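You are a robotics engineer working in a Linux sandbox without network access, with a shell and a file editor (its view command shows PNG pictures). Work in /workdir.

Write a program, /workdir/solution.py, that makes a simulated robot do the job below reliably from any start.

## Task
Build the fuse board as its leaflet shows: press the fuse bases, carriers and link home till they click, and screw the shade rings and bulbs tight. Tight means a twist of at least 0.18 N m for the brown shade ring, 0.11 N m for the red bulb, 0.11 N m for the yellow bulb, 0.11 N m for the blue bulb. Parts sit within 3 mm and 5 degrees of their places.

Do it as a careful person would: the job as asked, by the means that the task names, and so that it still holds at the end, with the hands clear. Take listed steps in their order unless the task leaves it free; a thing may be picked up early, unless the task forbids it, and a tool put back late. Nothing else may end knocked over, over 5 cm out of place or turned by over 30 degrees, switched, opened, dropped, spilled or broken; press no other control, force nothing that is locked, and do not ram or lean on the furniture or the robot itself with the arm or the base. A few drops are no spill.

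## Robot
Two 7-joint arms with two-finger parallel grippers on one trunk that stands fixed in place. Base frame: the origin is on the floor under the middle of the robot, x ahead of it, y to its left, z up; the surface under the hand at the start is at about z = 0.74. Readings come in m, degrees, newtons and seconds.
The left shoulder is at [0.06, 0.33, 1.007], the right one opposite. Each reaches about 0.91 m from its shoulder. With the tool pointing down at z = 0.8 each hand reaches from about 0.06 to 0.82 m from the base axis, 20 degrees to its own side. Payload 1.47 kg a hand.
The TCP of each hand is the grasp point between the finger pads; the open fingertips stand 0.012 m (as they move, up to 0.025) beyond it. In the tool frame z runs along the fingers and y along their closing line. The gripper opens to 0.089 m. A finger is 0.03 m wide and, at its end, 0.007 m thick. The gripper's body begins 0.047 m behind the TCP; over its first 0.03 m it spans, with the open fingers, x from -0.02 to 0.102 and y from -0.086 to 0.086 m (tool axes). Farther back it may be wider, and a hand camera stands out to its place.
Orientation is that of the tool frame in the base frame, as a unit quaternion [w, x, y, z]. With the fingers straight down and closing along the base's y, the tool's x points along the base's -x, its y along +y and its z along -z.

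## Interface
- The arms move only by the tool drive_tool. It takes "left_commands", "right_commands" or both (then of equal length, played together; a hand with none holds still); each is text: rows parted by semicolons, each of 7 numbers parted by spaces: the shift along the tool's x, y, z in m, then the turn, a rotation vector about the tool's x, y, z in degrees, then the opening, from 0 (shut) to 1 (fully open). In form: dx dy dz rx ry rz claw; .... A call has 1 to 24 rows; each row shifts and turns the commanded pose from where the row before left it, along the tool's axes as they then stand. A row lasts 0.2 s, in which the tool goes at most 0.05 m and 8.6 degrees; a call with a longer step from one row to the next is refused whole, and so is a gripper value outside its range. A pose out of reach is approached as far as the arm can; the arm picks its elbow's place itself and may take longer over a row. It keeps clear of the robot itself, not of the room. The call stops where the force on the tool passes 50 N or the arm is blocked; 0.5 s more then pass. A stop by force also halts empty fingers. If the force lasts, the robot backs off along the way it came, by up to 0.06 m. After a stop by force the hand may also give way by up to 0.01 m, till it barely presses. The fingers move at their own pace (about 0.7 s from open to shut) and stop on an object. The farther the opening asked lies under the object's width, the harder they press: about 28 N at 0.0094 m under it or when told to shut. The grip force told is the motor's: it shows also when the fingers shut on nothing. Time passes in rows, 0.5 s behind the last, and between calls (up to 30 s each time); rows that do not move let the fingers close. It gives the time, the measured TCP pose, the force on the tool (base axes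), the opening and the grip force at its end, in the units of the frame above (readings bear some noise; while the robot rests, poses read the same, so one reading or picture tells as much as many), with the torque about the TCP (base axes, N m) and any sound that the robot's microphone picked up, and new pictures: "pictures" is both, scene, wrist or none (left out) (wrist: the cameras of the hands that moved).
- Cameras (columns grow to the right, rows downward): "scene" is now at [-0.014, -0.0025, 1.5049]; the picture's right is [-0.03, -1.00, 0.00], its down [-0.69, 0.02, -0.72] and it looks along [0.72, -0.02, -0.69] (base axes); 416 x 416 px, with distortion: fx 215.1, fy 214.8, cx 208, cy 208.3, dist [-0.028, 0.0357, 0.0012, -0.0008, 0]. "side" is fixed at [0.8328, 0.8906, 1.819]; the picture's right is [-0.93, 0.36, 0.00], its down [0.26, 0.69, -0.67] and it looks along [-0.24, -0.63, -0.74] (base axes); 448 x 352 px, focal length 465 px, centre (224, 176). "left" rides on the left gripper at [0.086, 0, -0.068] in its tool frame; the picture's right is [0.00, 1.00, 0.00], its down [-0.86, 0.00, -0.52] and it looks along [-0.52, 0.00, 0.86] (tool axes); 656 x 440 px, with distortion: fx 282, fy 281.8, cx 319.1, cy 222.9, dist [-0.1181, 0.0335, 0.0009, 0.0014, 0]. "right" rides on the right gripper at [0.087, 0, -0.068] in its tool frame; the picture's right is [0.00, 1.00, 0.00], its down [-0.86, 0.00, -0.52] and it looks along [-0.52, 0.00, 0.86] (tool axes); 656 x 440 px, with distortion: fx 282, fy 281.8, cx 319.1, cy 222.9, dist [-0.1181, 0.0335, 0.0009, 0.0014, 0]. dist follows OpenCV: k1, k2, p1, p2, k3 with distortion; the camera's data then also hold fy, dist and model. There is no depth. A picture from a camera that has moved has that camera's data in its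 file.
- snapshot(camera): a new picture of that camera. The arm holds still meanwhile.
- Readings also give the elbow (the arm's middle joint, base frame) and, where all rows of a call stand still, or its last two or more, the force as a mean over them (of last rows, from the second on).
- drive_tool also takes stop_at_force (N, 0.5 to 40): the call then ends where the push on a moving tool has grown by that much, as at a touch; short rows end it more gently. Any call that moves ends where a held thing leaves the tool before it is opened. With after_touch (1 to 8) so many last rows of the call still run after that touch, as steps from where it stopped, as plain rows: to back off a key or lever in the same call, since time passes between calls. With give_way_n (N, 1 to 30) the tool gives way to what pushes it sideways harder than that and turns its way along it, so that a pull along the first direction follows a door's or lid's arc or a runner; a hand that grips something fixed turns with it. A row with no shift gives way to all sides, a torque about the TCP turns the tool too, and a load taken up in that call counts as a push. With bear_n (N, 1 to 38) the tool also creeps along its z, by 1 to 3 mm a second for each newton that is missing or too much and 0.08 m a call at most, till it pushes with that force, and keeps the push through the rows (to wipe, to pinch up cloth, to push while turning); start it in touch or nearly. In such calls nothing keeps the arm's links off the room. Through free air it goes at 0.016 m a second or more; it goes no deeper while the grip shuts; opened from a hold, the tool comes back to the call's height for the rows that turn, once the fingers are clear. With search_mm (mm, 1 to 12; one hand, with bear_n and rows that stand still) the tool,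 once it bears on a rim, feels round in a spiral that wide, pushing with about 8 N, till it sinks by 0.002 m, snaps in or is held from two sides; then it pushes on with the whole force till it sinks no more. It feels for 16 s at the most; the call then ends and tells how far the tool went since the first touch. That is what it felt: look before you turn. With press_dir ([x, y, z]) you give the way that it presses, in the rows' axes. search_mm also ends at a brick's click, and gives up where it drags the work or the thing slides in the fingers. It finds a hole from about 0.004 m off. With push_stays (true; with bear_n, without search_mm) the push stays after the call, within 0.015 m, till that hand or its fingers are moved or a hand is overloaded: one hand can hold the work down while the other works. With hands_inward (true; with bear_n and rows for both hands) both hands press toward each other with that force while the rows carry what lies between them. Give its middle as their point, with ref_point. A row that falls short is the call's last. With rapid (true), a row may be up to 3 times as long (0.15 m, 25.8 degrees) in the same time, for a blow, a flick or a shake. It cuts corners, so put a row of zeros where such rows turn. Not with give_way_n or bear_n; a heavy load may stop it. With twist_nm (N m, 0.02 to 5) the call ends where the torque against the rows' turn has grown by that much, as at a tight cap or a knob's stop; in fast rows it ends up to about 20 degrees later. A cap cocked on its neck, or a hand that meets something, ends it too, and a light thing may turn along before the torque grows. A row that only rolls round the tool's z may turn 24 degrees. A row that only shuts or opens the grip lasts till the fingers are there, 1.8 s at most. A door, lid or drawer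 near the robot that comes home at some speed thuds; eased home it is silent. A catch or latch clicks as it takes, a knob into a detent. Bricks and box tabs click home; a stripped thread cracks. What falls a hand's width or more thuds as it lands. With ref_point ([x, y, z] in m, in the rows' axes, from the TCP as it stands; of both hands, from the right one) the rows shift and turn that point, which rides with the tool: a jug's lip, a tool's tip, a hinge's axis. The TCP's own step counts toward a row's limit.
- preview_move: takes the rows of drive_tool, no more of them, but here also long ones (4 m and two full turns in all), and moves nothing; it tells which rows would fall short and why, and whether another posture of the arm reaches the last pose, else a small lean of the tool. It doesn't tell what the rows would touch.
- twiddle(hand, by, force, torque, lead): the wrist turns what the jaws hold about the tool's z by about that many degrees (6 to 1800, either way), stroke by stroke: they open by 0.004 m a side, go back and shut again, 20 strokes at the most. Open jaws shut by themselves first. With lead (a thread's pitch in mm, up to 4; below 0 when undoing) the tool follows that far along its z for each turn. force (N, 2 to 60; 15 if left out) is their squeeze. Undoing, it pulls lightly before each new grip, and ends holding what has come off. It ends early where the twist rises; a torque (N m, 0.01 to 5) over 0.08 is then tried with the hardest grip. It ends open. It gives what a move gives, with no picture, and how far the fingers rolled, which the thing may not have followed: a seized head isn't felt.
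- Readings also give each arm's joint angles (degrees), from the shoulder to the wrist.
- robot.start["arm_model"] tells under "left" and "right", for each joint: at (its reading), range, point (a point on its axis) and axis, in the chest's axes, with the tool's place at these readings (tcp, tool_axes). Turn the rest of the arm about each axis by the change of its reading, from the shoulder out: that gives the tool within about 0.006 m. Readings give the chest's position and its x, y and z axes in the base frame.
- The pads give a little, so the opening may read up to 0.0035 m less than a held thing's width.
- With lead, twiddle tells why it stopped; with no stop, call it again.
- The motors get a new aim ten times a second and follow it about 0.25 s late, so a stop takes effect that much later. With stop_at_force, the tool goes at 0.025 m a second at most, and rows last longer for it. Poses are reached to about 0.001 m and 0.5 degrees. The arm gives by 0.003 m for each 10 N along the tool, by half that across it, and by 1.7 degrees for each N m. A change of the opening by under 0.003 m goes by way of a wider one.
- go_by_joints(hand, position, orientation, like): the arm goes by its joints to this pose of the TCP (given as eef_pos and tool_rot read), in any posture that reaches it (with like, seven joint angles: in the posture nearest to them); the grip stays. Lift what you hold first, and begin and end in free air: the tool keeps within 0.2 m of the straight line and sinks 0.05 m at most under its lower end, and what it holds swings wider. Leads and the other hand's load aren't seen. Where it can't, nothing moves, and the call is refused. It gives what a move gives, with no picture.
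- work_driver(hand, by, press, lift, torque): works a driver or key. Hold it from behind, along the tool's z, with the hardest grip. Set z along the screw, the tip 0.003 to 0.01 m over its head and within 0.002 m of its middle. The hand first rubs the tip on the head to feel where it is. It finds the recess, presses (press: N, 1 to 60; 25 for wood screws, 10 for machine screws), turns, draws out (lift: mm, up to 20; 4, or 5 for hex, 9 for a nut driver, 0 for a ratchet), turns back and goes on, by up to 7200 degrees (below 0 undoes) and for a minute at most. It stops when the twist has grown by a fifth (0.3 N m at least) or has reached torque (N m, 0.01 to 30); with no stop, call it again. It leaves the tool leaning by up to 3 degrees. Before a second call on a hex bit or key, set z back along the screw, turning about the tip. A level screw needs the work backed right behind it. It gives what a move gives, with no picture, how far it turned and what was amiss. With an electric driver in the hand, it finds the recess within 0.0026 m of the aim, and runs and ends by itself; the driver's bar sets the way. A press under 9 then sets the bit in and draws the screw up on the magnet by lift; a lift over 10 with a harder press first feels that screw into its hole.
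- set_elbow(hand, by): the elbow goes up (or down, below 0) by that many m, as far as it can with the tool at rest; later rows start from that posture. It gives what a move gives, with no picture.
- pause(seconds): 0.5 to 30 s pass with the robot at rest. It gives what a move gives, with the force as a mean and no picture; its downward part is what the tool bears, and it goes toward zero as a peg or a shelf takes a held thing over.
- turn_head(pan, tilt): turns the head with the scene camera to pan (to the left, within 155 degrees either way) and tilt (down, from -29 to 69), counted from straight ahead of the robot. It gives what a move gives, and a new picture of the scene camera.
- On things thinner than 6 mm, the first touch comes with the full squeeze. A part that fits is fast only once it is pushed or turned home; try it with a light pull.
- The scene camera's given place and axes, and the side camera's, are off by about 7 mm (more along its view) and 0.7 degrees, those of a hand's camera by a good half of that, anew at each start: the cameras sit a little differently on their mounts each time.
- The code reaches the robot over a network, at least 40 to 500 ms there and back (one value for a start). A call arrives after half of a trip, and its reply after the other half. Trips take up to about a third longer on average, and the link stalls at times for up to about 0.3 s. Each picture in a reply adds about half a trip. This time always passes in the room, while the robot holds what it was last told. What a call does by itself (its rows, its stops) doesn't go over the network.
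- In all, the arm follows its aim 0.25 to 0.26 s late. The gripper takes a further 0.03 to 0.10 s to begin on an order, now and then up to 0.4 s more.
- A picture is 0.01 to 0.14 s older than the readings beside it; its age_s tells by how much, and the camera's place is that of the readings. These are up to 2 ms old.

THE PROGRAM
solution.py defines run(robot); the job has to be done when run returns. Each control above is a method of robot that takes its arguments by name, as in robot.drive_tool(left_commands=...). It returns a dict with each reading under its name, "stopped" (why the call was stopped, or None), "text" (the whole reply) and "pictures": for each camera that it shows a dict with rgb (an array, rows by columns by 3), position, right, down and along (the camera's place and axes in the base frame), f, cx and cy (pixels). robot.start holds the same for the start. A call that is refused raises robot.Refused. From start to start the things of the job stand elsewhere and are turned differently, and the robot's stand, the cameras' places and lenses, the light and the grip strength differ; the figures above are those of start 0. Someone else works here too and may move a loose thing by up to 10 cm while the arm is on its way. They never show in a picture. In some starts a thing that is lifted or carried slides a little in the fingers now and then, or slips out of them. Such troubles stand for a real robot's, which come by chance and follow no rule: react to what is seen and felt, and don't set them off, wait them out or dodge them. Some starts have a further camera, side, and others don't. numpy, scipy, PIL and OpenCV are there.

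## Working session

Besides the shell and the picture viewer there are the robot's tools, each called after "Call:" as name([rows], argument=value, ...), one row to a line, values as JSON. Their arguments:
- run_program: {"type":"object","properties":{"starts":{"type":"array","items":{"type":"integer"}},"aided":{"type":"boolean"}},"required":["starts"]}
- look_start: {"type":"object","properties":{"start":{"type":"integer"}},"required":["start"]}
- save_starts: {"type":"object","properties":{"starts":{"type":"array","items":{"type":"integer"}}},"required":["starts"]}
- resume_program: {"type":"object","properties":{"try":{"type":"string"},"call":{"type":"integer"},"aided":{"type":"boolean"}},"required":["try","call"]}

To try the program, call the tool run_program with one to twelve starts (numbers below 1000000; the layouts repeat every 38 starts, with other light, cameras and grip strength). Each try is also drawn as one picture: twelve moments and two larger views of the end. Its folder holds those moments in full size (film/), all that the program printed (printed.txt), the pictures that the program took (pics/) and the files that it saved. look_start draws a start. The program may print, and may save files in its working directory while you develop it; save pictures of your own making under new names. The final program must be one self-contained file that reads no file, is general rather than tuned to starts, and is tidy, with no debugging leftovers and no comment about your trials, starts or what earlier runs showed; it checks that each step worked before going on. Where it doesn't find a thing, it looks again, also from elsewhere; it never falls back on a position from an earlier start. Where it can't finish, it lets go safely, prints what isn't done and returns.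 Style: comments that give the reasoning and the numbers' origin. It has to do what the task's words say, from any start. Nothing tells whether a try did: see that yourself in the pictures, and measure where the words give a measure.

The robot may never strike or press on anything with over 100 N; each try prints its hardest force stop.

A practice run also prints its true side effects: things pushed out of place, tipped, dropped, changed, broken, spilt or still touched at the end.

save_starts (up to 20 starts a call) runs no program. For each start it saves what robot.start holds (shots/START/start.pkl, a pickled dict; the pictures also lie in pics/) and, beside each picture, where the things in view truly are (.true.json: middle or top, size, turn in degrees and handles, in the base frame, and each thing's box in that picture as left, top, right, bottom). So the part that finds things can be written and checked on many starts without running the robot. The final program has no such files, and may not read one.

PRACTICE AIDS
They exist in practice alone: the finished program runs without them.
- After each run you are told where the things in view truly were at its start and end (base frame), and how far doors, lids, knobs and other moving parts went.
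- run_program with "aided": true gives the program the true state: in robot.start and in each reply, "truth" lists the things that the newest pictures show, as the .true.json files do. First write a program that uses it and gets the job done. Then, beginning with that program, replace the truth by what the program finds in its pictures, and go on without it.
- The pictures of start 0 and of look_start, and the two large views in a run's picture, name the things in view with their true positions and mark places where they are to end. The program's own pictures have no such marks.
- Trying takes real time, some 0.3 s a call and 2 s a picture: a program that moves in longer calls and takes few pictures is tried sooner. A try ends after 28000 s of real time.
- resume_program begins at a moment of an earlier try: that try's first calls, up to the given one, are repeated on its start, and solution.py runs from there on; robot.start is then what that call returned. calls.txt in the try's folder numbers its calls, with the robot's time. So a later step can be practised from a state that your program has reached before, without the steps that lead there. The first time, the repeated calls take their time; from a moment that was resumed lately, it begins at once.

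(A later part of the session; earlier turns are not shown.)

```bash
cd /workdir; cat > tmp/k.py <<'E'
import pickle,numpy as np
def ld(s): return pickle.load(open(f'/workdir/shots/{s}/start.pkl','rb'))
for s in range(38):
    d=ld(s)
    p=d['pictures']
    print(s,list(p),d['left_eef_pos'],d['right_eef_pos'],d['chest position'],d['head pan, tilt'],p['left']['rgb'].shape,p['left']['f'],p['right']['f'],p['left']['dist'][:2],p['scene']['rgb'].shape,p['scene']['f'],d['left_finger_gap'],d['left_joint angles'])
E
python3 tmp/k.py
```

```text
0 ['scene', 'right', 'left', 'side'] [0.4083, 0.2177, 1.0576] [0.4206, -0.1932, 1.0137] [0.0, 0.0001, 1.0069] [-1.7, 43.9] (440, 656, 3) 282.0 282.0 [-0.1181  0.0335] (416, 416, 3) 215.1 0.0889 [37.2, -23.0, -15.8, 123.7, -6.2, 78.6, -156.1]
1 ['scene', 'right', 'left', 'side'] [0.4459, 0.1242, 1.0569] [0.3984, -0.2359, 1.07] [-0.0001, 0.0, 1.0072] [-7.5, 54.1] (440, 656, 3) 282.0 282.0 [-0.1181  0.0335] (416, 416, 3) 172.1 0.0889 [53.0, -8.9, -22.9, 111.0, -3.6, 77.2, -148.9]
2 ['scene', 'right', 'left', 'side'] [0.3644, 0.1434, 1.1013] [0.424, -0.1854, 1.0206] [-0.0, -0.0001, 1.0071] [-6.8, 52.5] (440, 656, 3) 282.0 282.0 [-0.1181  0.0335] (416, 416, 3) 172.9 0.0889 [60.9, -25.4, -22.4, 117.2, -9.4, 86.6, -138.9]
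3 ['scene', 'right', 'left', 'side'] [0.4423, 0.136, 1.0375] [0.4301, -0.1709, 1.0156] [-0.0001, 0.0001, 1.007] [-6.7, 56.5] (440, 656, 3) 282.0 282.0 [-0.1181  0.0335] (416, 416, 3) 188.1 0.0886 [46.4, -10.2, -17.9, 115.7, -3.2, 74.1, -150.3]
4 ['scene', 'right', 'left', 'side'] [0.4164, 0.2017, 1.0604] [0.3467, -0.1819, 1.1079] [-0.0, -0.0002, 1.0072] [-1.0, 45.5] (440, 656, 3) 282.0 282.0 [-0.1181  0.0335] (416, 416, 3) 171.5 0.0887 [38.1, -20.3, -15.2, 121.2, -5.3, 78.5, -155.2]
5 ['scene', 'right', 'left', 'side'] [0.435, 0.1579, 1.0548] [0.4338, -0.1617, 1.069] [0.0, 0.0001, 1.0071] [-5.9, 53.8] (440, 656, 3) 282.0 282.0 [-0.1181  0.0335] (416, 416, 3) 172.5 0.0889 [40.1, -13.3, -13.7, 116.1, -3.2, 76.9, -152.5]
6 ['scene', 'right', 'left', 'side'] [0.43, 0.1714, 1.0164] [0.4318, -0.1665, 1.0341] [0.0, -0.0, 1.0068] [2.9, 53.9] (440, 656, 3) 282.0 282.0 [-0.1181  0.0335] (416, 416, 3) 181.5 0.0885 [39.2, -15.0, -14.3, 123.8, -3.9, 70.8, -153.4]
7 ['scene', 'right', 'left', 'side'] [0.4407, 0.141, 1.0605] [0.3709, -0.1256, 1.0825] [0.0, -0.0, 1.007] [-3.8, 53.3] (440, 656, 3) 282.0 282.0 [-0.1181  0.0335] (416, 416, 3) 186.4 0.0891 [46.7, -11.1, -18.3, 112.8, -3.5, 77.8, -150.5]
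8 ['scene', 'right', 'left', 'side'] [0.3652, 0.1416, 1.0914] [0.3495, -0.1767, 1.0979] [-0.0001, 0.0, 1.0071] [-3.2, 48.8] (440, 656, 3) 282.0 282.0 [-0.1181  0.0335] (416, 416, 3) 202.0 0.0889 [61.3, -25.4, -22.8, 118.8, -9.6, 84.9, -138.7]
9 ['scene', 'right', 'left', 'side'] [0.4406, 0.1407, 1.0225] [0.5232, -0.3025, 1.0238] [-0.0, -0.0002, 1.0071] [-6.7, 52.9] (440, 656, 3) 282.0 282.0 [-0.1181  0.0335] (416, 416, 3) 172.4 0.0889 [73.2, -14.1, -42.3, 118.5, -9.9, 72.4, -145.2]
10 ['scene', 'right', 'left', 'side'] [0.4067, 0.2212, 1.0347] [0.3607, -0.1524, 1.1076] [0.0001, -0.0001, 1.007] [1.3, 50.0] (440, 656, 3) 282.0 282.0 [-0.1181  0.0335] (416, 416, 3) 193.4 0.0889 [37.3, -23.6, -16.6, 127.8, -6.8, 75.0, -156.2]
11 ['scene', 'right', 'left', 'side'] [0.3791, 0.0985, 1.0638] [0.3498, -0.1761, 1.0971] [-0.0, 0.0001, 1.007] [-2.0, 53.1] (440, 656, 3) 282.0 282.0 [-0.1181  0.0335] (416, 416, 3) 177.7 0.0891 [50.7, -17.0, -12.6, 118.0, -3.7, 78.7, -140.6]
12 ['scene', 'right', 'left', 'side'] [0.4049, 0.2239, 1.0604] [0.4306, -0.1697, 1.0695] [0.0, 0.0001, 1.0071] [-3.0, 59.1] (440, 656, 3) 282.0 282.0 [-0.1181  0.0335] (416, 416, 3) 204.6 0.0886 [36.8, -24.0, -15.9, 124.0, -6.5, 79.3, -156.5]
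13 ['scene', 'right', 'left', 'side'] [0.3979, 0.2362, 1.0385] [0.4241, -0.1853, 1.0646] [-0.0001, 0.0, 1.007] [-1.1, 49.9] (440, 656, 3) 282.0 282.0 [-0.1181  0.0335] (416, 416, 3) 172.1 0.0888 [36.3, -26.3, -16.9, 129.1, -7.6, 76.3, -157.1]
14 ['scene', 'right', 'left', 'side'] [0.4454, 0.2182, 1.006] [0.4262, -0.181, 1.0531] [-0.0001, -0.0, 1.0071] [-6.1, 52.1] (440, 656, 3) 282.0 282.0 [-0.1181  0.0335] (416, 416, 3) 211.1 0.0888 [77.8, -25.8, -52.7, 124.7, -21.3, 72.8, -145.4]
15 ['scene', 'right', 'left', 'side'] [0.4262, 0.1808, 1.0235] [0.4367, -0.1535, 1.0185] [-0.0002, 0.0, 1.0071] [-5.2, 50.4] (440, 656, 3) 282.0 282.0 [-0.1181  0.0335] (416, 416, 3) 188.6 0.0887 [39.0, -16.6, -14.8, 124.1, -4.4, 72.0, -153.9]
16 ['scene', 'right', 'left', 'side'] [0.4338, 0.1609, 1.0561] [0.4157, -0.2037, 1.0423] [0.0, -0.0, 1.007] [-2.2, 52.7] (440, 656, 3) 282.0 282.0 [-0.1181  0.0335] (416, 416, 3) 203.3 0.089 [39.9, -13.8, -13.8, 116.3, -3.3, 77.2, -152.7]
17 ['scene', 'right', 'left', 'side'] [0.4584, 0.1997, 1.0663] [0.3643, -0.144, 1.0866] [-0.0, 0.0, 1.007] [-1.1, 53.4] (440, 656, 3) 282.0 282.0 [-0.1181  0.0335] (416, 416, 3) 174.8 0.0889 [66.7, -16.4, -42.0, 112.8, -11.1, 79.8, -152.1]
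18 ['scene', 'right', 'left', 'side'] [0.3646, 0.2854, 1.0855] [0.4541, -0.0897, 1.032] [-0.0, 0.0, 1.0071] [0.0, 51.6] (440, 656, 3) 282.0 282.0 [-0.1181  0.0335] (416, 416, 3) 206.3 0.0889 [79.9, -54.3, -41.4, 124.6, -33.0, 99.8, -133.6]
19 ['scene', 'right', 'left', 'side'] [0.3565, 0.1621, 1.0911] [0.4477, -0.1172, 1.0411] [-0.0001, -0.0001, 1.0069] [-1.0, 49.9] (440, 656, 3) 282.0 282.0 [-0.1181  0.0335] (416, 416, 3) 190.8 0.0889 [62.5, -29.8, -24.3, 121.5, -11.8, 86.2, -138.1]
20 ['scene', 'right', 'left', 'side'] [0.4302, 0.1708, 1.0566] [0.3662, -0.1386, 1.0862] [0.0, -0.0, 1.0071] [-1.9, 55.1] (440, 656, 3) 282.0 282.0 [-0.1181  0.0335] (416, 416, 3) 172.0 0.0886 [39.5, -15.3, -14.2, 117.6, -3.8, 77.3, -153.3]
21 ['scene', 'right', 'left', 'side'] [0.4289, 0.1742, 1.0244] [0.419, -0.1969, 1.0155] [-0.0001, -0.0002, 1.007] [-4.4, 46.7] (440, 656, 3) 282.0 282.0 [-0.1181  0.0335] (416, 416, 3) 191.7 0.0891 [39.2, -15.6, -14.5, 123.0, -4.0, 72.1, -153.5]
22 ['scene', 'right', 'left', 'side'] [0.4413, 0.1394, 1.0176] [0.3997, -0.2331, 1.0384] [0.0001, 0.0, 1.007] [-9.9, 55.2] (440, 656, 3) 282.0 282.0 [-0.1181  0.0335] (416, 416, 3) 189.4 0.0888 [76.9, -14.6, -45.6, 119.0, -10.9, 71.7, -144.2]
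23 ['scene', 'right', 'left', 'side'] [0.3482, 0.1792, 1.1079] [0.4417, -0.1374, 1.0002] [-0.0001, 0.0, 1.0068] [-4.7, 54.4] (440, 656, 3) 282.0 282.0 [-0.1181  0.0335] (416, 416, 3) 171.6 0.0886 [61.0, -32.4, -23.3, 120.5, -12.2, 89.8, -138.9]
24 ['scene', 'right', 'left', 'side'] [0.4146, 0.2055, 1.0347] [0.433, -0.1635, 1.0044] [-0.0001, -0.0001, 1.0071] [3.8, 49.4] (440, 656, 3) 282.0 282.0 [-0.1181  0.0335] (416, 416, 3) 172.2 0.0887 [38.2, -20.9, -16.1, 125.7, -5.9, 74.5, -155.2]
25 ['scene', 'right', 'left', 'side'] [0.4146, 0.2057, 1.0496] [0.4262, -0.1807, 1.0243] [-0.0001, -0.0, 1.0071] [-3.9, 51.3] (440, 656, 3) 282.0 282.0 [-0.1181  0.0335] (416, 416, 3) 175.1 0.0887 [38.0, -21.0, -15.7, 123.5, -5.7, 76.9, -155.3]
26 ['scene', 'right', 'left', 'side'] [0.3952, 0.241, 1.0844] [0.3745, -0.1145, 1.0958] [-0.0001, -0.0, 1.0071] [-3.8, 51.7] (440, 656, 3) 282.0 282.0 [-0.1181  0.0335] (416, 416, 3) 208.7 0.0888 [35.4, -26.6, -15.7, 122.0, -7.0, 83.8, -157.9]
27 ['scene', 'right', 'left', 'side'] [0.4486, 0.1137, 1.0045] [0.5598, -0.2408, 1.0008] [0.0, -0.0002, 1.0069] [-10.0, 52.3] (440, 656, 3) 282.0 282.0 [-0.1181  0.0335] (416, 416, 3) 183.6 0.089 [27.0, -6.0, 2.1, 117.3, 0.2, 68.7, -151.0]
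28 ['scene', 'right', 'left', 'side'] [0.4124, 0.2101, 1.0958] [0.4311, -0.1687, 1.0197] [-0.0001, 0.0, 1.0068] [-2.7, 50.8] (440, 656, 3) 282.0 282.0 [-0.1181  0.0335] (416, 416, 3) 209.5 0.0888 [37.1, -21.1, -14.6, 116.0, -5.2, 84.5, -156.0]
29 ['scene', 'right', 'left', 'side'] [0.4258, 0.1812, 1.0386] [0.4374, -0.1509, 1.0469] [0.0, -0.0001, 1.0067] [-4.6, 51.0] (440, 656, 3) 282.0 282.0 [-0.1181  0.0335] (416, 416, 3) 192.8 0.0888 [39.2, -16.9, -14.9, 121.8, -4.4, 74.6, -153.8]
30 ['scene', 'right', 'left', 'side'] [0.3762, 0.2694, 1.083] [0.4443, -0.1299, 1.038] [0.0001, 0.0001, 1.007] [-1.7, 50.5] (440, 656, 3) 282.0 282.0 [-0.1181  0.0335] (416, 416, 3) 171.5 0.0887 [63.5, -40.6, -35.5, 124.8, -22.2, 90.1, -145.0]
31 ['scene', 'right', 'left', 'side'] [0.3726, 0.1203, 1.1003] [0.3829, -0.2601, 1.1101] [0.0, -0.0, 1.007] [-7.0, 51.9] (440, 656, 3) 282.0 282.0 [-0.1181  0.0335] (416, 416, 3) 173.6 0.0888 [60.6, -21.1, -21.3, 114.4, -7.5, 85.4, -138.8]
32 ['scene', 'right', 'left', 'side'] [0.4036, 0.2267, 1.0309] [0.4422, -0.1368, 1.0337] [0.0001, -0.0001, 1.0071] [-0.9, 51.8] (440, 656, 3) 282.0 282.0 [-0.1181  0.0335] (416, 416, 3) 190.8 0.0888 [37.0, -24.6, -16.9, 129.1, -7.2, 74.6, -156.5]
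33 ['scene', 'right', 'left', 'side'] [0.4371, 0.2798, 1.0837] [0.4349, -0.1585, 1.0495] [0.0, 0.0, 1.0069] [5.8, 54.4] (440, 656, 3) 282.0 282.0 [-0.1181  0.0335] (416, 416, 3) 201.7 0.0888 [74.6, -34.2, -49.1, 115.5, -25.2, 88.5, -148.4]
34 ['scene', 'right', 'left', 'side'] [0.4672, 0.2587, 1.0239] [0.3734, -0.1178, 1.1061] [-0.0, -0.0, 1.0071] [-3.0, 52.1] (440, 656, 3) 282.0 282.0 [-0.1181  0.0335] (416, 416, 3) 177.0 0.0886 [85.1, -31.8, -61.0, 119.2, -28.1, 78.9, -145.9]
35 ['scene', 'right', 'left', 'side'] [0.44, 0.1431, 1.0488] [0.3933, -0.2436, 1.0459] [0.0001, -0.0, 1.007] [-9.5, 49.3] (440, 656, 3) 282.0 282.0 [-0.1181  0.0335] (416, 416, 3) 172.8 0.0887 [40.8, -11.1, -13.2, 115.0, -2.6, 75.9, -151.5]
36 ['scene', 'right', 'left', 'side'] [0.4427, 0.135, 1.0464] [0.4085, -0.2176, 1.0608] [0.0001, 0.0, 1.0069] [-0.4, 51.5] (440, 656, 3) 282.0 282.0 [-0.1181  0.0335] (416, 416, 3) 171.5 0.0887 [49.7, -10.3, -20.7, 114.2, -3.8, 75.5, -149.8]
37 ['scene', 'right', 'left', 'side'] [0.4773, 0.1298, 1.0353] [0.4216, -0.1906, 1.0402] [0.0001, 0.0001, 1.0069] [3.3, 44.6] (440, 656, 3) 282.0 282.0 [-0.1181  0.0335] (416, 416, 3) 172.5 0.0887 [22.4, -3.1, 3.2, 109.2, 0.2, 73.9, -154.5]
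```

View /workdir/runs/003_start20/pics/000_left.png

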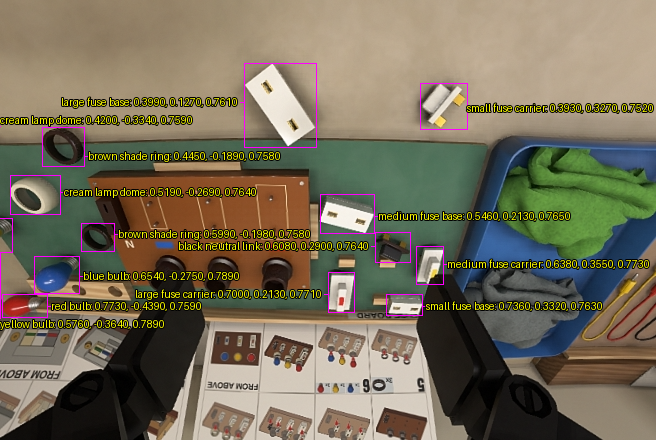

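```bash
cd /workdir; cat > solution.py <<'E'
import numpy as np, pickle, time
from scipy.spatial.transform import Rotation as Rot
def quat(R):
    q=Rot.from_matrix(R).as_quat(); return [float(q[3]),float(q[0]),float(q[1]),float(q[2])]
DOWN=np.diag([-1.,1,-1])
def pose(yaw=0,pitch=0,roll=0):
    return Rot.from_euler('z',yaw,degrees=True).as_matrix()@Rot.from_euler('y',-pitch,degrees=True).as_matrix()@Rot.from_euler('x',roll,degrees=True).as_matrix()@DOWN
def run(robot):
    log=[]
    print(robot.start.keys())
    print(robot.start.get('truth'))
    def go(h,p,R):
        t=time.time()
        try:
            r=robot.go_by_joints(hand=h,position=[float(x) for x in p],orientation=quat(R))
        except robot.Refused as e:
            print('refused',p,e); return
        print(r['text'],time.time()-t)
        t=time.time()
        s=robot.snapshot(camera=h)
        print(s['text'],list(s.keys()),time.time()-t)
        log.append(s)
    go('right',[0.42,-0.35,1.05],pose(0,0))
    go('left',[0.70,0.14,1.0],pose(0,35))
    go('left',[0.73,0.08,1.0],pose(0,35))
    go('left',[0.73,0.21,1.0],pose(0,35))
    go('left',[0.73,0.08,0.93],pose(0,35))
    go('left',[0.73,0.21,0.93],pose(0,35))
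    go('left',[0.62,0.03,0.93],pose(0,0))
    go('left',[0.64,0.10,0.86],pose(0,0))
    go('left',[0.58,0.10,0.82],pose(0,0))
    go('left',[0.58,-0.05,0.82],pose(0,0))
    go('left',[0.58,0.27,0.83],pose(0,0))
    go('left',[0.66,0.30,0.83],pose(0,0))
    go('left',[0.54,0.33,0.83],pose(0,0))
    go('right',[0.56,-0.25,0.86],pose(0,0))
    go('right',[0.52,-0.21,0.82],pose(0,0))
    go('right',[0.41,-0.10,0.80],pose(0,0))
    pickle.dump(log,open('log.pkl','wb'))
E
```

```text
(no output)
```

Call:
run_program(starts=[0], aided=true)

```text
start 0: the program ran to its end; ended at 33 s after 32 calls; force stops 0; side effects: none; picture: runs/004_start0/film.png
truly, at the start (base frame, m): cream lamp dome middle [0.548, -0.21, 0.764], turned 90.0 degrees; cream lamp dome middle [0.62, -0.446, 0.752], turned 136.0 degrees; cream lamp dome middle [0.466, -0.328, 0.758], turned -65.0 degrees; large fuse base middle [0.542, 0.322, 0.767], turned -87.0 degrees; large fuse carrier middle [0.657, 0.268, 0.768], turned 157.0 degrees; brown shade ring middle [0.407, -0.103, 0.746], turned -6.0 degrees; red bulb middle [0.792, -0.141, 0.789], turned 171.0 degrees; medium fuse base middle [0.464, 0.079, 0.76], turned -111.0 degrees; medium fuse carrier middle [0.681, 0.39, 0.766], turned 91.0 degrees; brown shade ring middle [0.719, -0.447, 0.746], turned -38.0 degrees; yellow bulb middle [0.573, -0.295, 0.789], turned 54.0 degrees; small fuse base middle [0.546, 0.38, 0.763], turned 87.0 degrees; small fuse carrier middle [0.777, 0.377, 0.764], turned -100.0 degrees; brown shade ring middle [0.617, -0.226, 0.758], turned -89.0 degrees; blue bulb middle [0.798, -0.241, 0.789], turned 164.0 degrees; black neutral link middle [0.593, 0.261, 0.763], turned 65.0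 degrees
truly, at the end (base frame, m): cream lamp dome middle [0.548, -0.21, 0.764], turned 90.0 degrees; cream lamp dome middle [0.62, -0.446, 0.752], turned 136.0 degrees; cream lamp dome middle [0.466, -0.328, 0.758], turned -65.0 degrees; large fuse base middle [0.532, 0.317, 0.767], turned -85.0 degrees; large fuse carrier middle [0.657, 0.268, 0.768], turned 157.0 degrees; brown shade ring middle [0.407, -0.103, 0.746], turned -6.0 degrees; red bulb middle [0.792, -0.141, 0.789], turned 171.0 degrees; medium fuse base middle [0.464, 0.079, 0.76], turned -111.0 degrees; medium fuse carrier middle [0.681, 0.39, 0.766], turned 91.0 degrees; brown shade ring middle [0.719, -0.447, 0.746], turned -38.0 degrees; yellow bulb middle [0.573, -0.295, 0.789], turned 54.0 degrees; small fuse base middle [0.546, 0.38, 0.763], turned 87.0 degrees; small fuse carrier middle [0.777, 0.377, 0.764], turned -100.0 degrees; brown shade ring middle [0.617, -0.226, 0.758], turned -89.0 degrees; blue bulb middle [0.798, -0.241, 0.789], turned 164.0 degrees; black neutral link middle [0.591, 0.262, 0.763], turned 65.0 degrees
left_wrist_force: [0.5, 0.1, -0.7]
left_torque: [0.04, -0.02, -0.03]
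left_finger_gap: 0.0889
left_finger_force: 0.1
left_joint angles: [-72.0, 73.9, 92.4, 118.6, -74.6, 84.5, -133.8]
left_elbow: [0.1957, 0.5825, 1.0901]
right_eef_pos: [0.5595, -0.25, 0.8598]
right_tool_rot: [0.001, -0.001, 1.0, 0.002]
right_wrist_force: [0.0, 0.2, 0.1]
right_torque: [0.02, 0.0, -0.01]
right_finger_gap: 0.0889
right_finger_force: 0.1
right_joint angles: [-49.6, 30.1, 64.7, 116.0, -33.4, 55.0, -147.7]
right_elbow: [0.2035, -0.4261, 1.2474]
chest position: [0.0, 0.0001, 1.0069]
chest axes: [[1.0, 0.0, 0.0], [0.0, 1.0, 0.0], [0.0, 0.0, 1.0]]
head pan, tilt: [-1.7, 43.9]
stops so far: 1 2.3345093727111816
taken ['stopped', 'text', 'taken', 'truth', 'pictures'] 1.5363562107086182
time_s: 30.9
left_eef_pos: [0.5397, 0.3303, 0.8302]
left_tool_rot: [-0.002, 0.0, 1.0, 0.0]
left_wrist_force: [-0.4, -0.9, -0.1]
left_torque: [-0.02, 0.02, -0.02]
left_finger_gap: 0.0889
left_finger_force: 0.0
left_joint angles: [-72.0, 73.9, 92.4, 118.6, -74.5, 84.5, -133.8]
left_elbow: [0.1957, 0.5825, 1.0901]
right_eef_pos: [0.5201, -0.2102, 0.8196]
right_tool_rot: [0.0, 0.0, 1.0, 0.0]
right_wrist_force: [-0.8, -0.5, 0.0]
right_torque: [-0.02, -0.02, 0.02]
right_finger_gap: 0.0889
right_finger_force: 0.1
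right_joint angles: [-46.1, 29.2, 63.3, 124.4, -36.2, 47.5, -139.7]
right_elbow: [0.2065, -0.4165, 1.2504]
chest position: [0.0, 0.0001, 1.0069]
chest axes: [[1.0, 0.0, 0.0], [0.0, 1.0, 0.0], [0.0, 0.0, 1.0]]
head pan, tilt: [-1.7, 43.9]
stops so far: 1 0.9123852252960205
taken ['stopped', 'text', 'taken', 'truth', 'pictures'] 1.0225729942321777
time_s: 32.4
left_eef_pos: [0.5397, 0.3304, 0.8302]
left_tool_rot: [-0.002, -0.001, 1.0, 0.0]
left_wrist_force: [0.0, 0.4, -0.3]
left_torque: [-0.01, -0.02, -0.02]
left_finger_gap: 0.0889
left_finger_force: 0.1
left_joint angles: [-72.0, 73.9, 92.4, 118.6, -74.5, 84.5, -133.7]
left_elbow: [0.1957, 0.5825, 1.0901]
right_eef_pos: [0.41, -0.1001, 0.8]
right_tool_rot: [-0.001, 0.001, 1.0, -0.001]
right_wrist_force: [0.1, -0.6, 0.1]
right_torque: [0.02, -0.01, 0.0]
right_finger_gap: 0.0889
right_finger_force: 0.0
right_joint angles: [-31.8, 17.9, 63.9, 138.0, -27.2, 37.2, -126.7]
right_elbow: [0.1815, -0.3507, 1.2791]
chest position: [-0.0001, 0.0001, 1.0069]
chest axes: [[1.0, -0.0001, 0.0], [0.0001, 1.0, 0.0], [0.0, 0.0, 1.0]]
head pan, tilt: [-1.7, 43.9]
stops so far: 1 1.2795672416687012
taken ['stopped', 'text', 'taken', 'truth', 'pictures'] 1.149118423461914
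```

```bash
cd /workdir; ls -R runs/004_start0; cat runs/004_start0/calls.txt; head -c 1500 runs/004_start0/printed.txt; echo; grep -n -i -E "stop|refus|reach" runs/004_start0/printed.txt | cut -c1-250; cat > tmp/v.py <<'E'
import pickle,numpy as np,cv2,sys
L=pickle.load(open('/workdir/runs/004_start0/log.pkl','rb'))
for i,s in enumerate(L):
    for c,p in s['pictures'].items():
        cv2.imwrite(f'/workdir/tmp/e{i}.png',cv2.resize(p['rgb'][::-1,::-1,::-1],None,fx=2.4,fy=2.4,interpolation=cv2.INTER_CUBIC))
E
python3 tmp/v.py
```

```text
runs/004_start0:
calls.txt
film
film.png
log.pkl
pics
printed.txt
solution.py

runs/004_start0/film:
00_0s.png
01_6s.png
02_6s.png
03_11s.png
04_11s.png
05_16s.png
06_16s.png
07_22s.png
08_22s.png
09_29s.png
10_29s.png
11_33s.png

runs/004_start0/pics:
000_left.json
000_left.png
000_right.json
000_right.png
000_scene.json
000_scene.png
000_side.json
000_side.png
002_right.json
002_right.png
004_left.json
004_left.png
007_left.json
007_left.png
009_left.json
009_left.png
011_left.json
011_left.png
013_left.json
013_left.png
016_left.json
016_left.png
018_left.json
018_left.png
021_left.json
021_left.png
023_left.json
023_left.png
025_left.json
025_left.png
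028_left.json
028_left.png
030_left.json
030_left.png
033_right.json
033_right.png
035_right.json
035_right.png
037_right.json
037_right.png
1 2.2 s go_by_joints
2 2.5 s snapshot
3 4.6 s go_by_joints
4 4.8 s snapshot
5 6.1 s go_by_joints
6 6.3 s snapshot
7 7.8 s go_by_joints
8 8.0 s snapshot
9 9.5 s go_by_joints
10 9.7 s snapshot
11 11.0 s go_by_joints
12 11.3 s snapshot
13 13.3 s go_by_joints
14 13.6 s snapshot
15 14.8 s go_by_joints
16 15.1 s snapshot
17 16.5 s go_by_joints
18 16.7 s snapshot
19 18.4 s go_by_joints
20 18.6 s snapshot
21 21.4 s go_by_joints
22 21.7 s snapshot
23 23.9 s go_by_joints
24 24.1 s snapshot
25 26.0 s go_by_joints
26 26.2 s snapshot
27 29.4 s go_by_joints
28 29.6 s snapshot
29 30.9 s go_by_joints
30 31.1 s snapshot
31 32.4 s go_by_joints
32 32.7 s snapshot
dict_keys(['stopped', 'text', 'time_s', 'left_eef_pos', 'left_tool_rot', 'left_wrist_force', 'left_torque', 'left_finger_gap', 'left_finger_force', 'left_joint angles', 'left_elbow', 'right_eef_pos', 'right_tool_rot', 'right_wrist_force', 'right_torque', 'right_finger_gap', 'right_finger_force', 'right_joint angles', 'right_elbow', 'chest position', 'chest axes', 'head pan, tilt', 'truth', 'pictures', 'arm_model'])
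[{'name': 'cream lamp dome', 'centre': [0.548, -0.21, 0.764], 'size': [0.057, 0.057, 0.024], 'yaw': 90.0, 'tilt': 0, 'foot_top_z': [0.752, 0.776]}, {'name': 'cream lamp dome', 'centre': [0.62, -0.446, 0.752], 'size': [0.057, 0.057, 0.024], 'yaw': 136.0, 'tilt': 0, 'foot_top_z': [0.74, 0.764]}, {'name': 'cream lamp dome', 'centre': [0.466, -0.328, 0.758], 'size': [0.057, 0.057, 0.024], 'yaw': -65.0, 'tilt': 13, 'foot_top_z': [0.738, 0.778]}, {'name': 'large fuse base', 'centre': [0.542, 0.322, 0.767], 'size': [0.04, 0.086, 0.03], 'yaw': -87.0, 'tilt': 0, 'foot_top_z': [0.752, 0.782]}, {'name': 'large fuse carrier', 'centre': [0.657, 0.268, 0.768], 'size': [0.038, 0.082, 0.038], 'yaw': 157.0, 'tilt': 33, 'foot_top_z': [0.742, 0.795]}, {'name': 'brown shade ring', 'centre': [0.407, -0.103, 0.746], 'size': [0.05, 0.05, 0.013], 'yaw': -6.0, 'tilt': 0, 'foot_top_z': [0.74, 0.753]}, {'name': 'red bulb', 'centre': [0.792, -0.141, 0.789], 'size': [0.044, 0.044, 0.073], 'yaw': 171.0, 'tilt': 0, 'foot_top_z': [0.752, 0.825]}, {'name': 'medium fuse base', 'centre': [0.464, 0.0
1:dict_keys(['stopped', 'text', 'time_s', 'left_eef_pos', 'left_tool_rot', 'left_wrist_force', 'left_torque', 'left_finger_gap', 'left_finger_force', 'left_joint angles', 'left_elbow', 'right_eef_pos', 'right_tool_rot', 'right_wrist_force', 'right_to
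24:stops so far: 1
25:stopped (right hand): the arm was blocked (forearm on something outside); the commanded pose is now the measured one 1.6290123462677002
26:taken ['stopped', 'text', 'taken', 'truth', 'pictures'] 1.311918020248413
47:stops so far: 1 2.0734641551971436
48:taken ['stopped', 'text', 'taken', 'truth', 'pictures'] 1.2125005722045898
69:stops so far: 1 1.0120809078216553
70:taken ['stopped', 'text', 'taken', 'truth', 'pictures'] 1.3402042388916016
91:stops so far: 1 1.2102112770080566
92:taken ['stopped', 'text', 'taken', 'truth', 'pictures'] 1.2045154571533203
113:stops so far: 1 1.1302011013031006
114:taken ['stopped', 'text', 'taken', 'truth', 'pictures'] 1.0511538982391357
135:stops so far: 1 1.0375583171844482
136:taken ['stopped', 'text', 'taken', 'truth', 'pictures'] 1.0306556224822998
157:stops so far: 1 1.8599157333374023
158:taken ['stopped', 'text', 'taken', 'truth', 'pictures'] 1.1762499809265137
179:stops so far: 1 1.0346229076385498
180:taken ['stopped', 'text', 'taken', 'truth', 'pictures'] 1.17671537399292
201:stops so far: 1 1.3481919765472412
202:taken ['stopped', 'text', 'taken', 'truth', 'pictures'] 1.4266066551208496
223:stops so far: 1 1.1464180946350098
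224:taken ['stopped', 'text', 'taken', 'truth', 'pictures'] 1.1732487678527832
245:stops so far: 1 1.7494277954101562
246:taken ['stopped', 'text', 'taken', 'truth', 'pictures'] 1.2023875713348389
267:stops so far: 1 2.0521538257598877
268:taken ['stopped', 'text', 'taken', 'truth', 'pictures'] 1.236726999282837
289:stops so far: 1 1.7272675037384033
290:taken ['stopped', 'text', 'taken', 'truth', 'pictures'] 1.2976224422454834
311:stops so far: 1 2.3345093727111816
312:taken ['stopped', 'text', 'taken', 'truth', 'pictures'] 1.5363562107086182
333:stops so far: 1 0.9123852252960205
334:taken ['stopped', 'text', 'taken', 'truth', 'pictures'] 1.0225729942321777
355:stops so far: 1 1.2795672416687012
356:taken ['stopped', 'text', 'taken', 'truth', 'pictures'] 1.149118423461914
```

View /workdir/runs/004_start0/film.png

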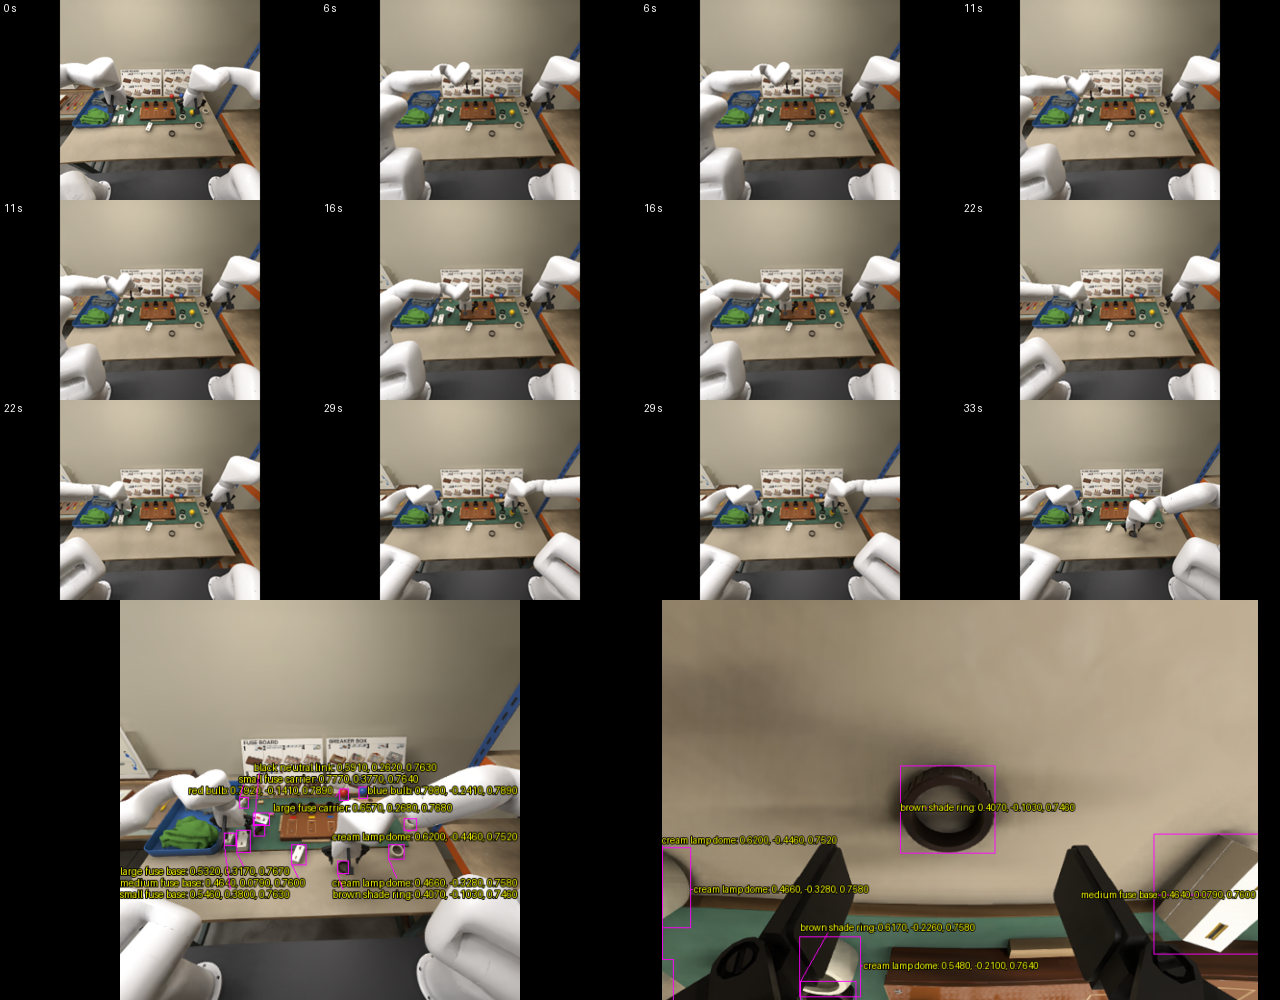

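View /workdir/tmp/e1.png

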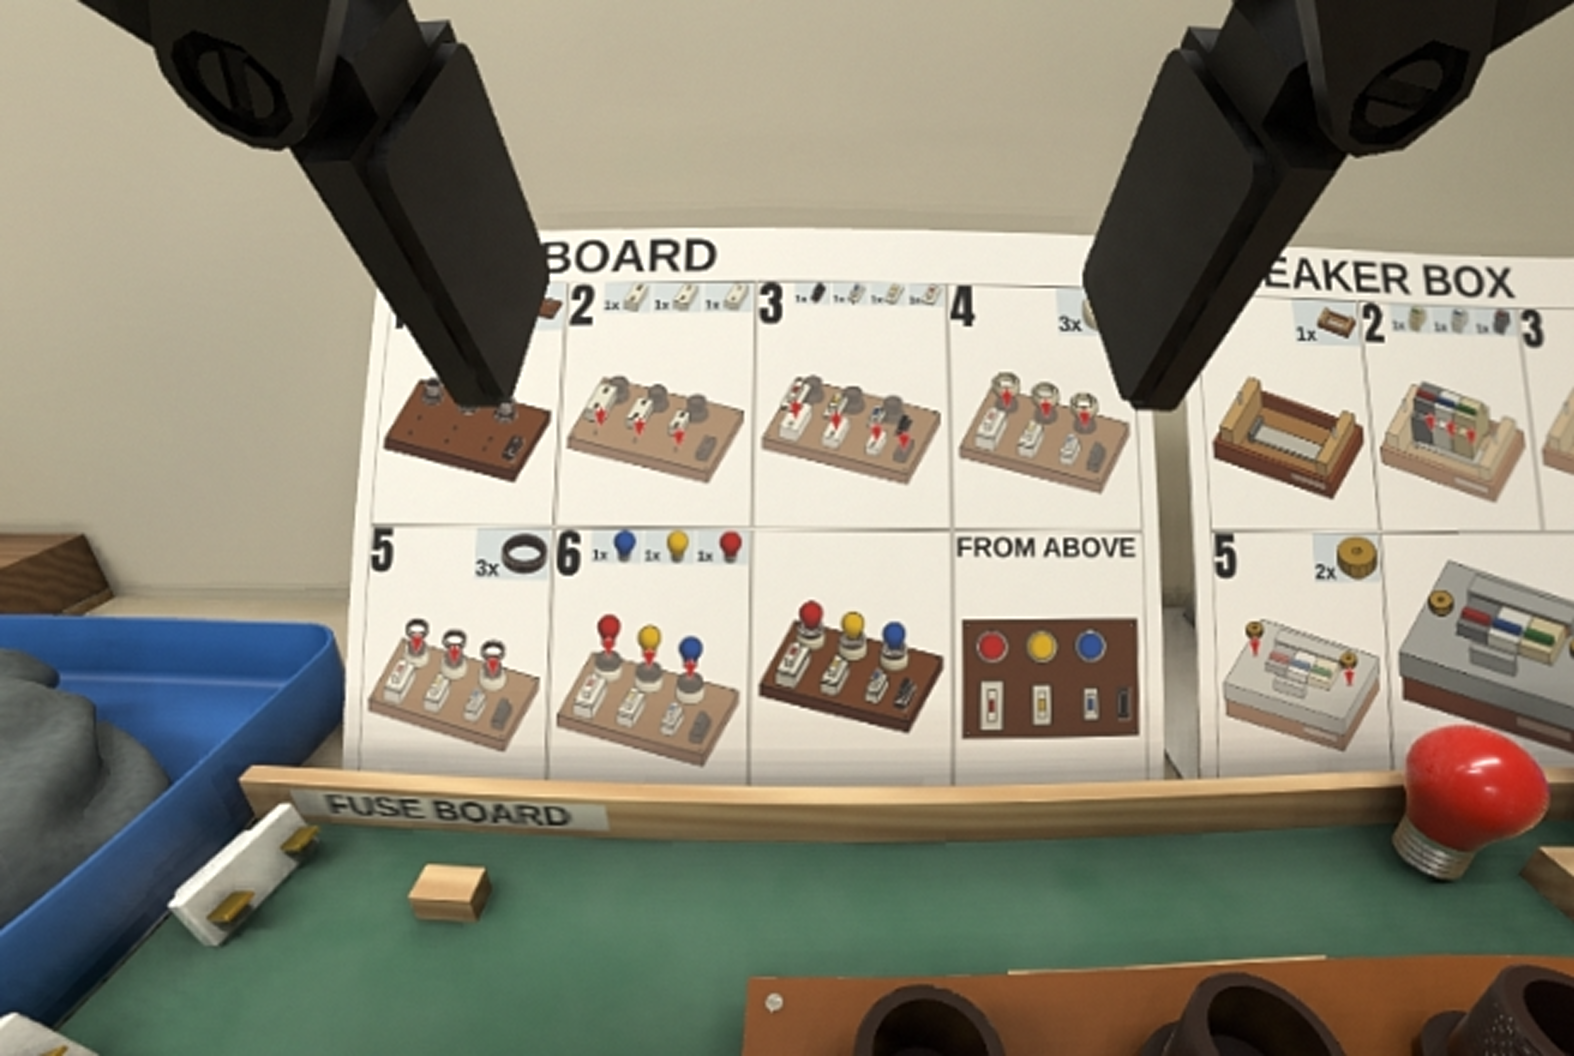

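```bash
cd /workdir; sed -n 3,26p runs/004_start0/printed.txt
```

```text
time_s: 2.2
left_eef_pos: [0.4085, 0.2173, 1.0573]
left_tool_rot: [0.0, -0.001, 1.0, 0.0]
left_wrist_force: [0.3, 0.3, 0.2]
left_torque: [0.03, 0.02, 0.0]
left_finger_gap: 0.0889
left_finger_force: 0.0
left_joint angles: [37.2, -23.0, -15.8, 123.7, -6.2, 78.6, -156.1]
left_elbow: [0.0149, 0.3824, 1.2924]
right_eef_pos: [0.4209, -0.347, 1.0498]
right_tool_rot: [0.003, -0.003, 1.0, 0.005]
right_wrist_force: [-0.6, -0.2, 0.6]
right_torque: [0.02, 0.02, -0.01]
right_finger_gap: 0.0889
right_finger_force: 0.2
right_joint angles: [62.6, -40.3, -47.9, 124.4, -28.4, 85.2, -155.6]
right_elbow: [0.0209, -0.4955, 1.2544]
the right forearm leant on something, up to 30 N
chest position: [0.0, 0.0001, 1.0069]
chest axes: [[1.0, 0.0, 0.0], [0.0, 1.0, 0.0], [0.0, 0.0, 1.0]]
head pan, tilt: [-1.7, 43.9]
stops so far: 1
stopped (right hand): the arm was blocked (forearm on something outside); the commanded pose is now the measured one 1.6290123462677002
taken ['stopped', 'text', 'taken', 'truth', 'pictures'] 1.311918020248413
```

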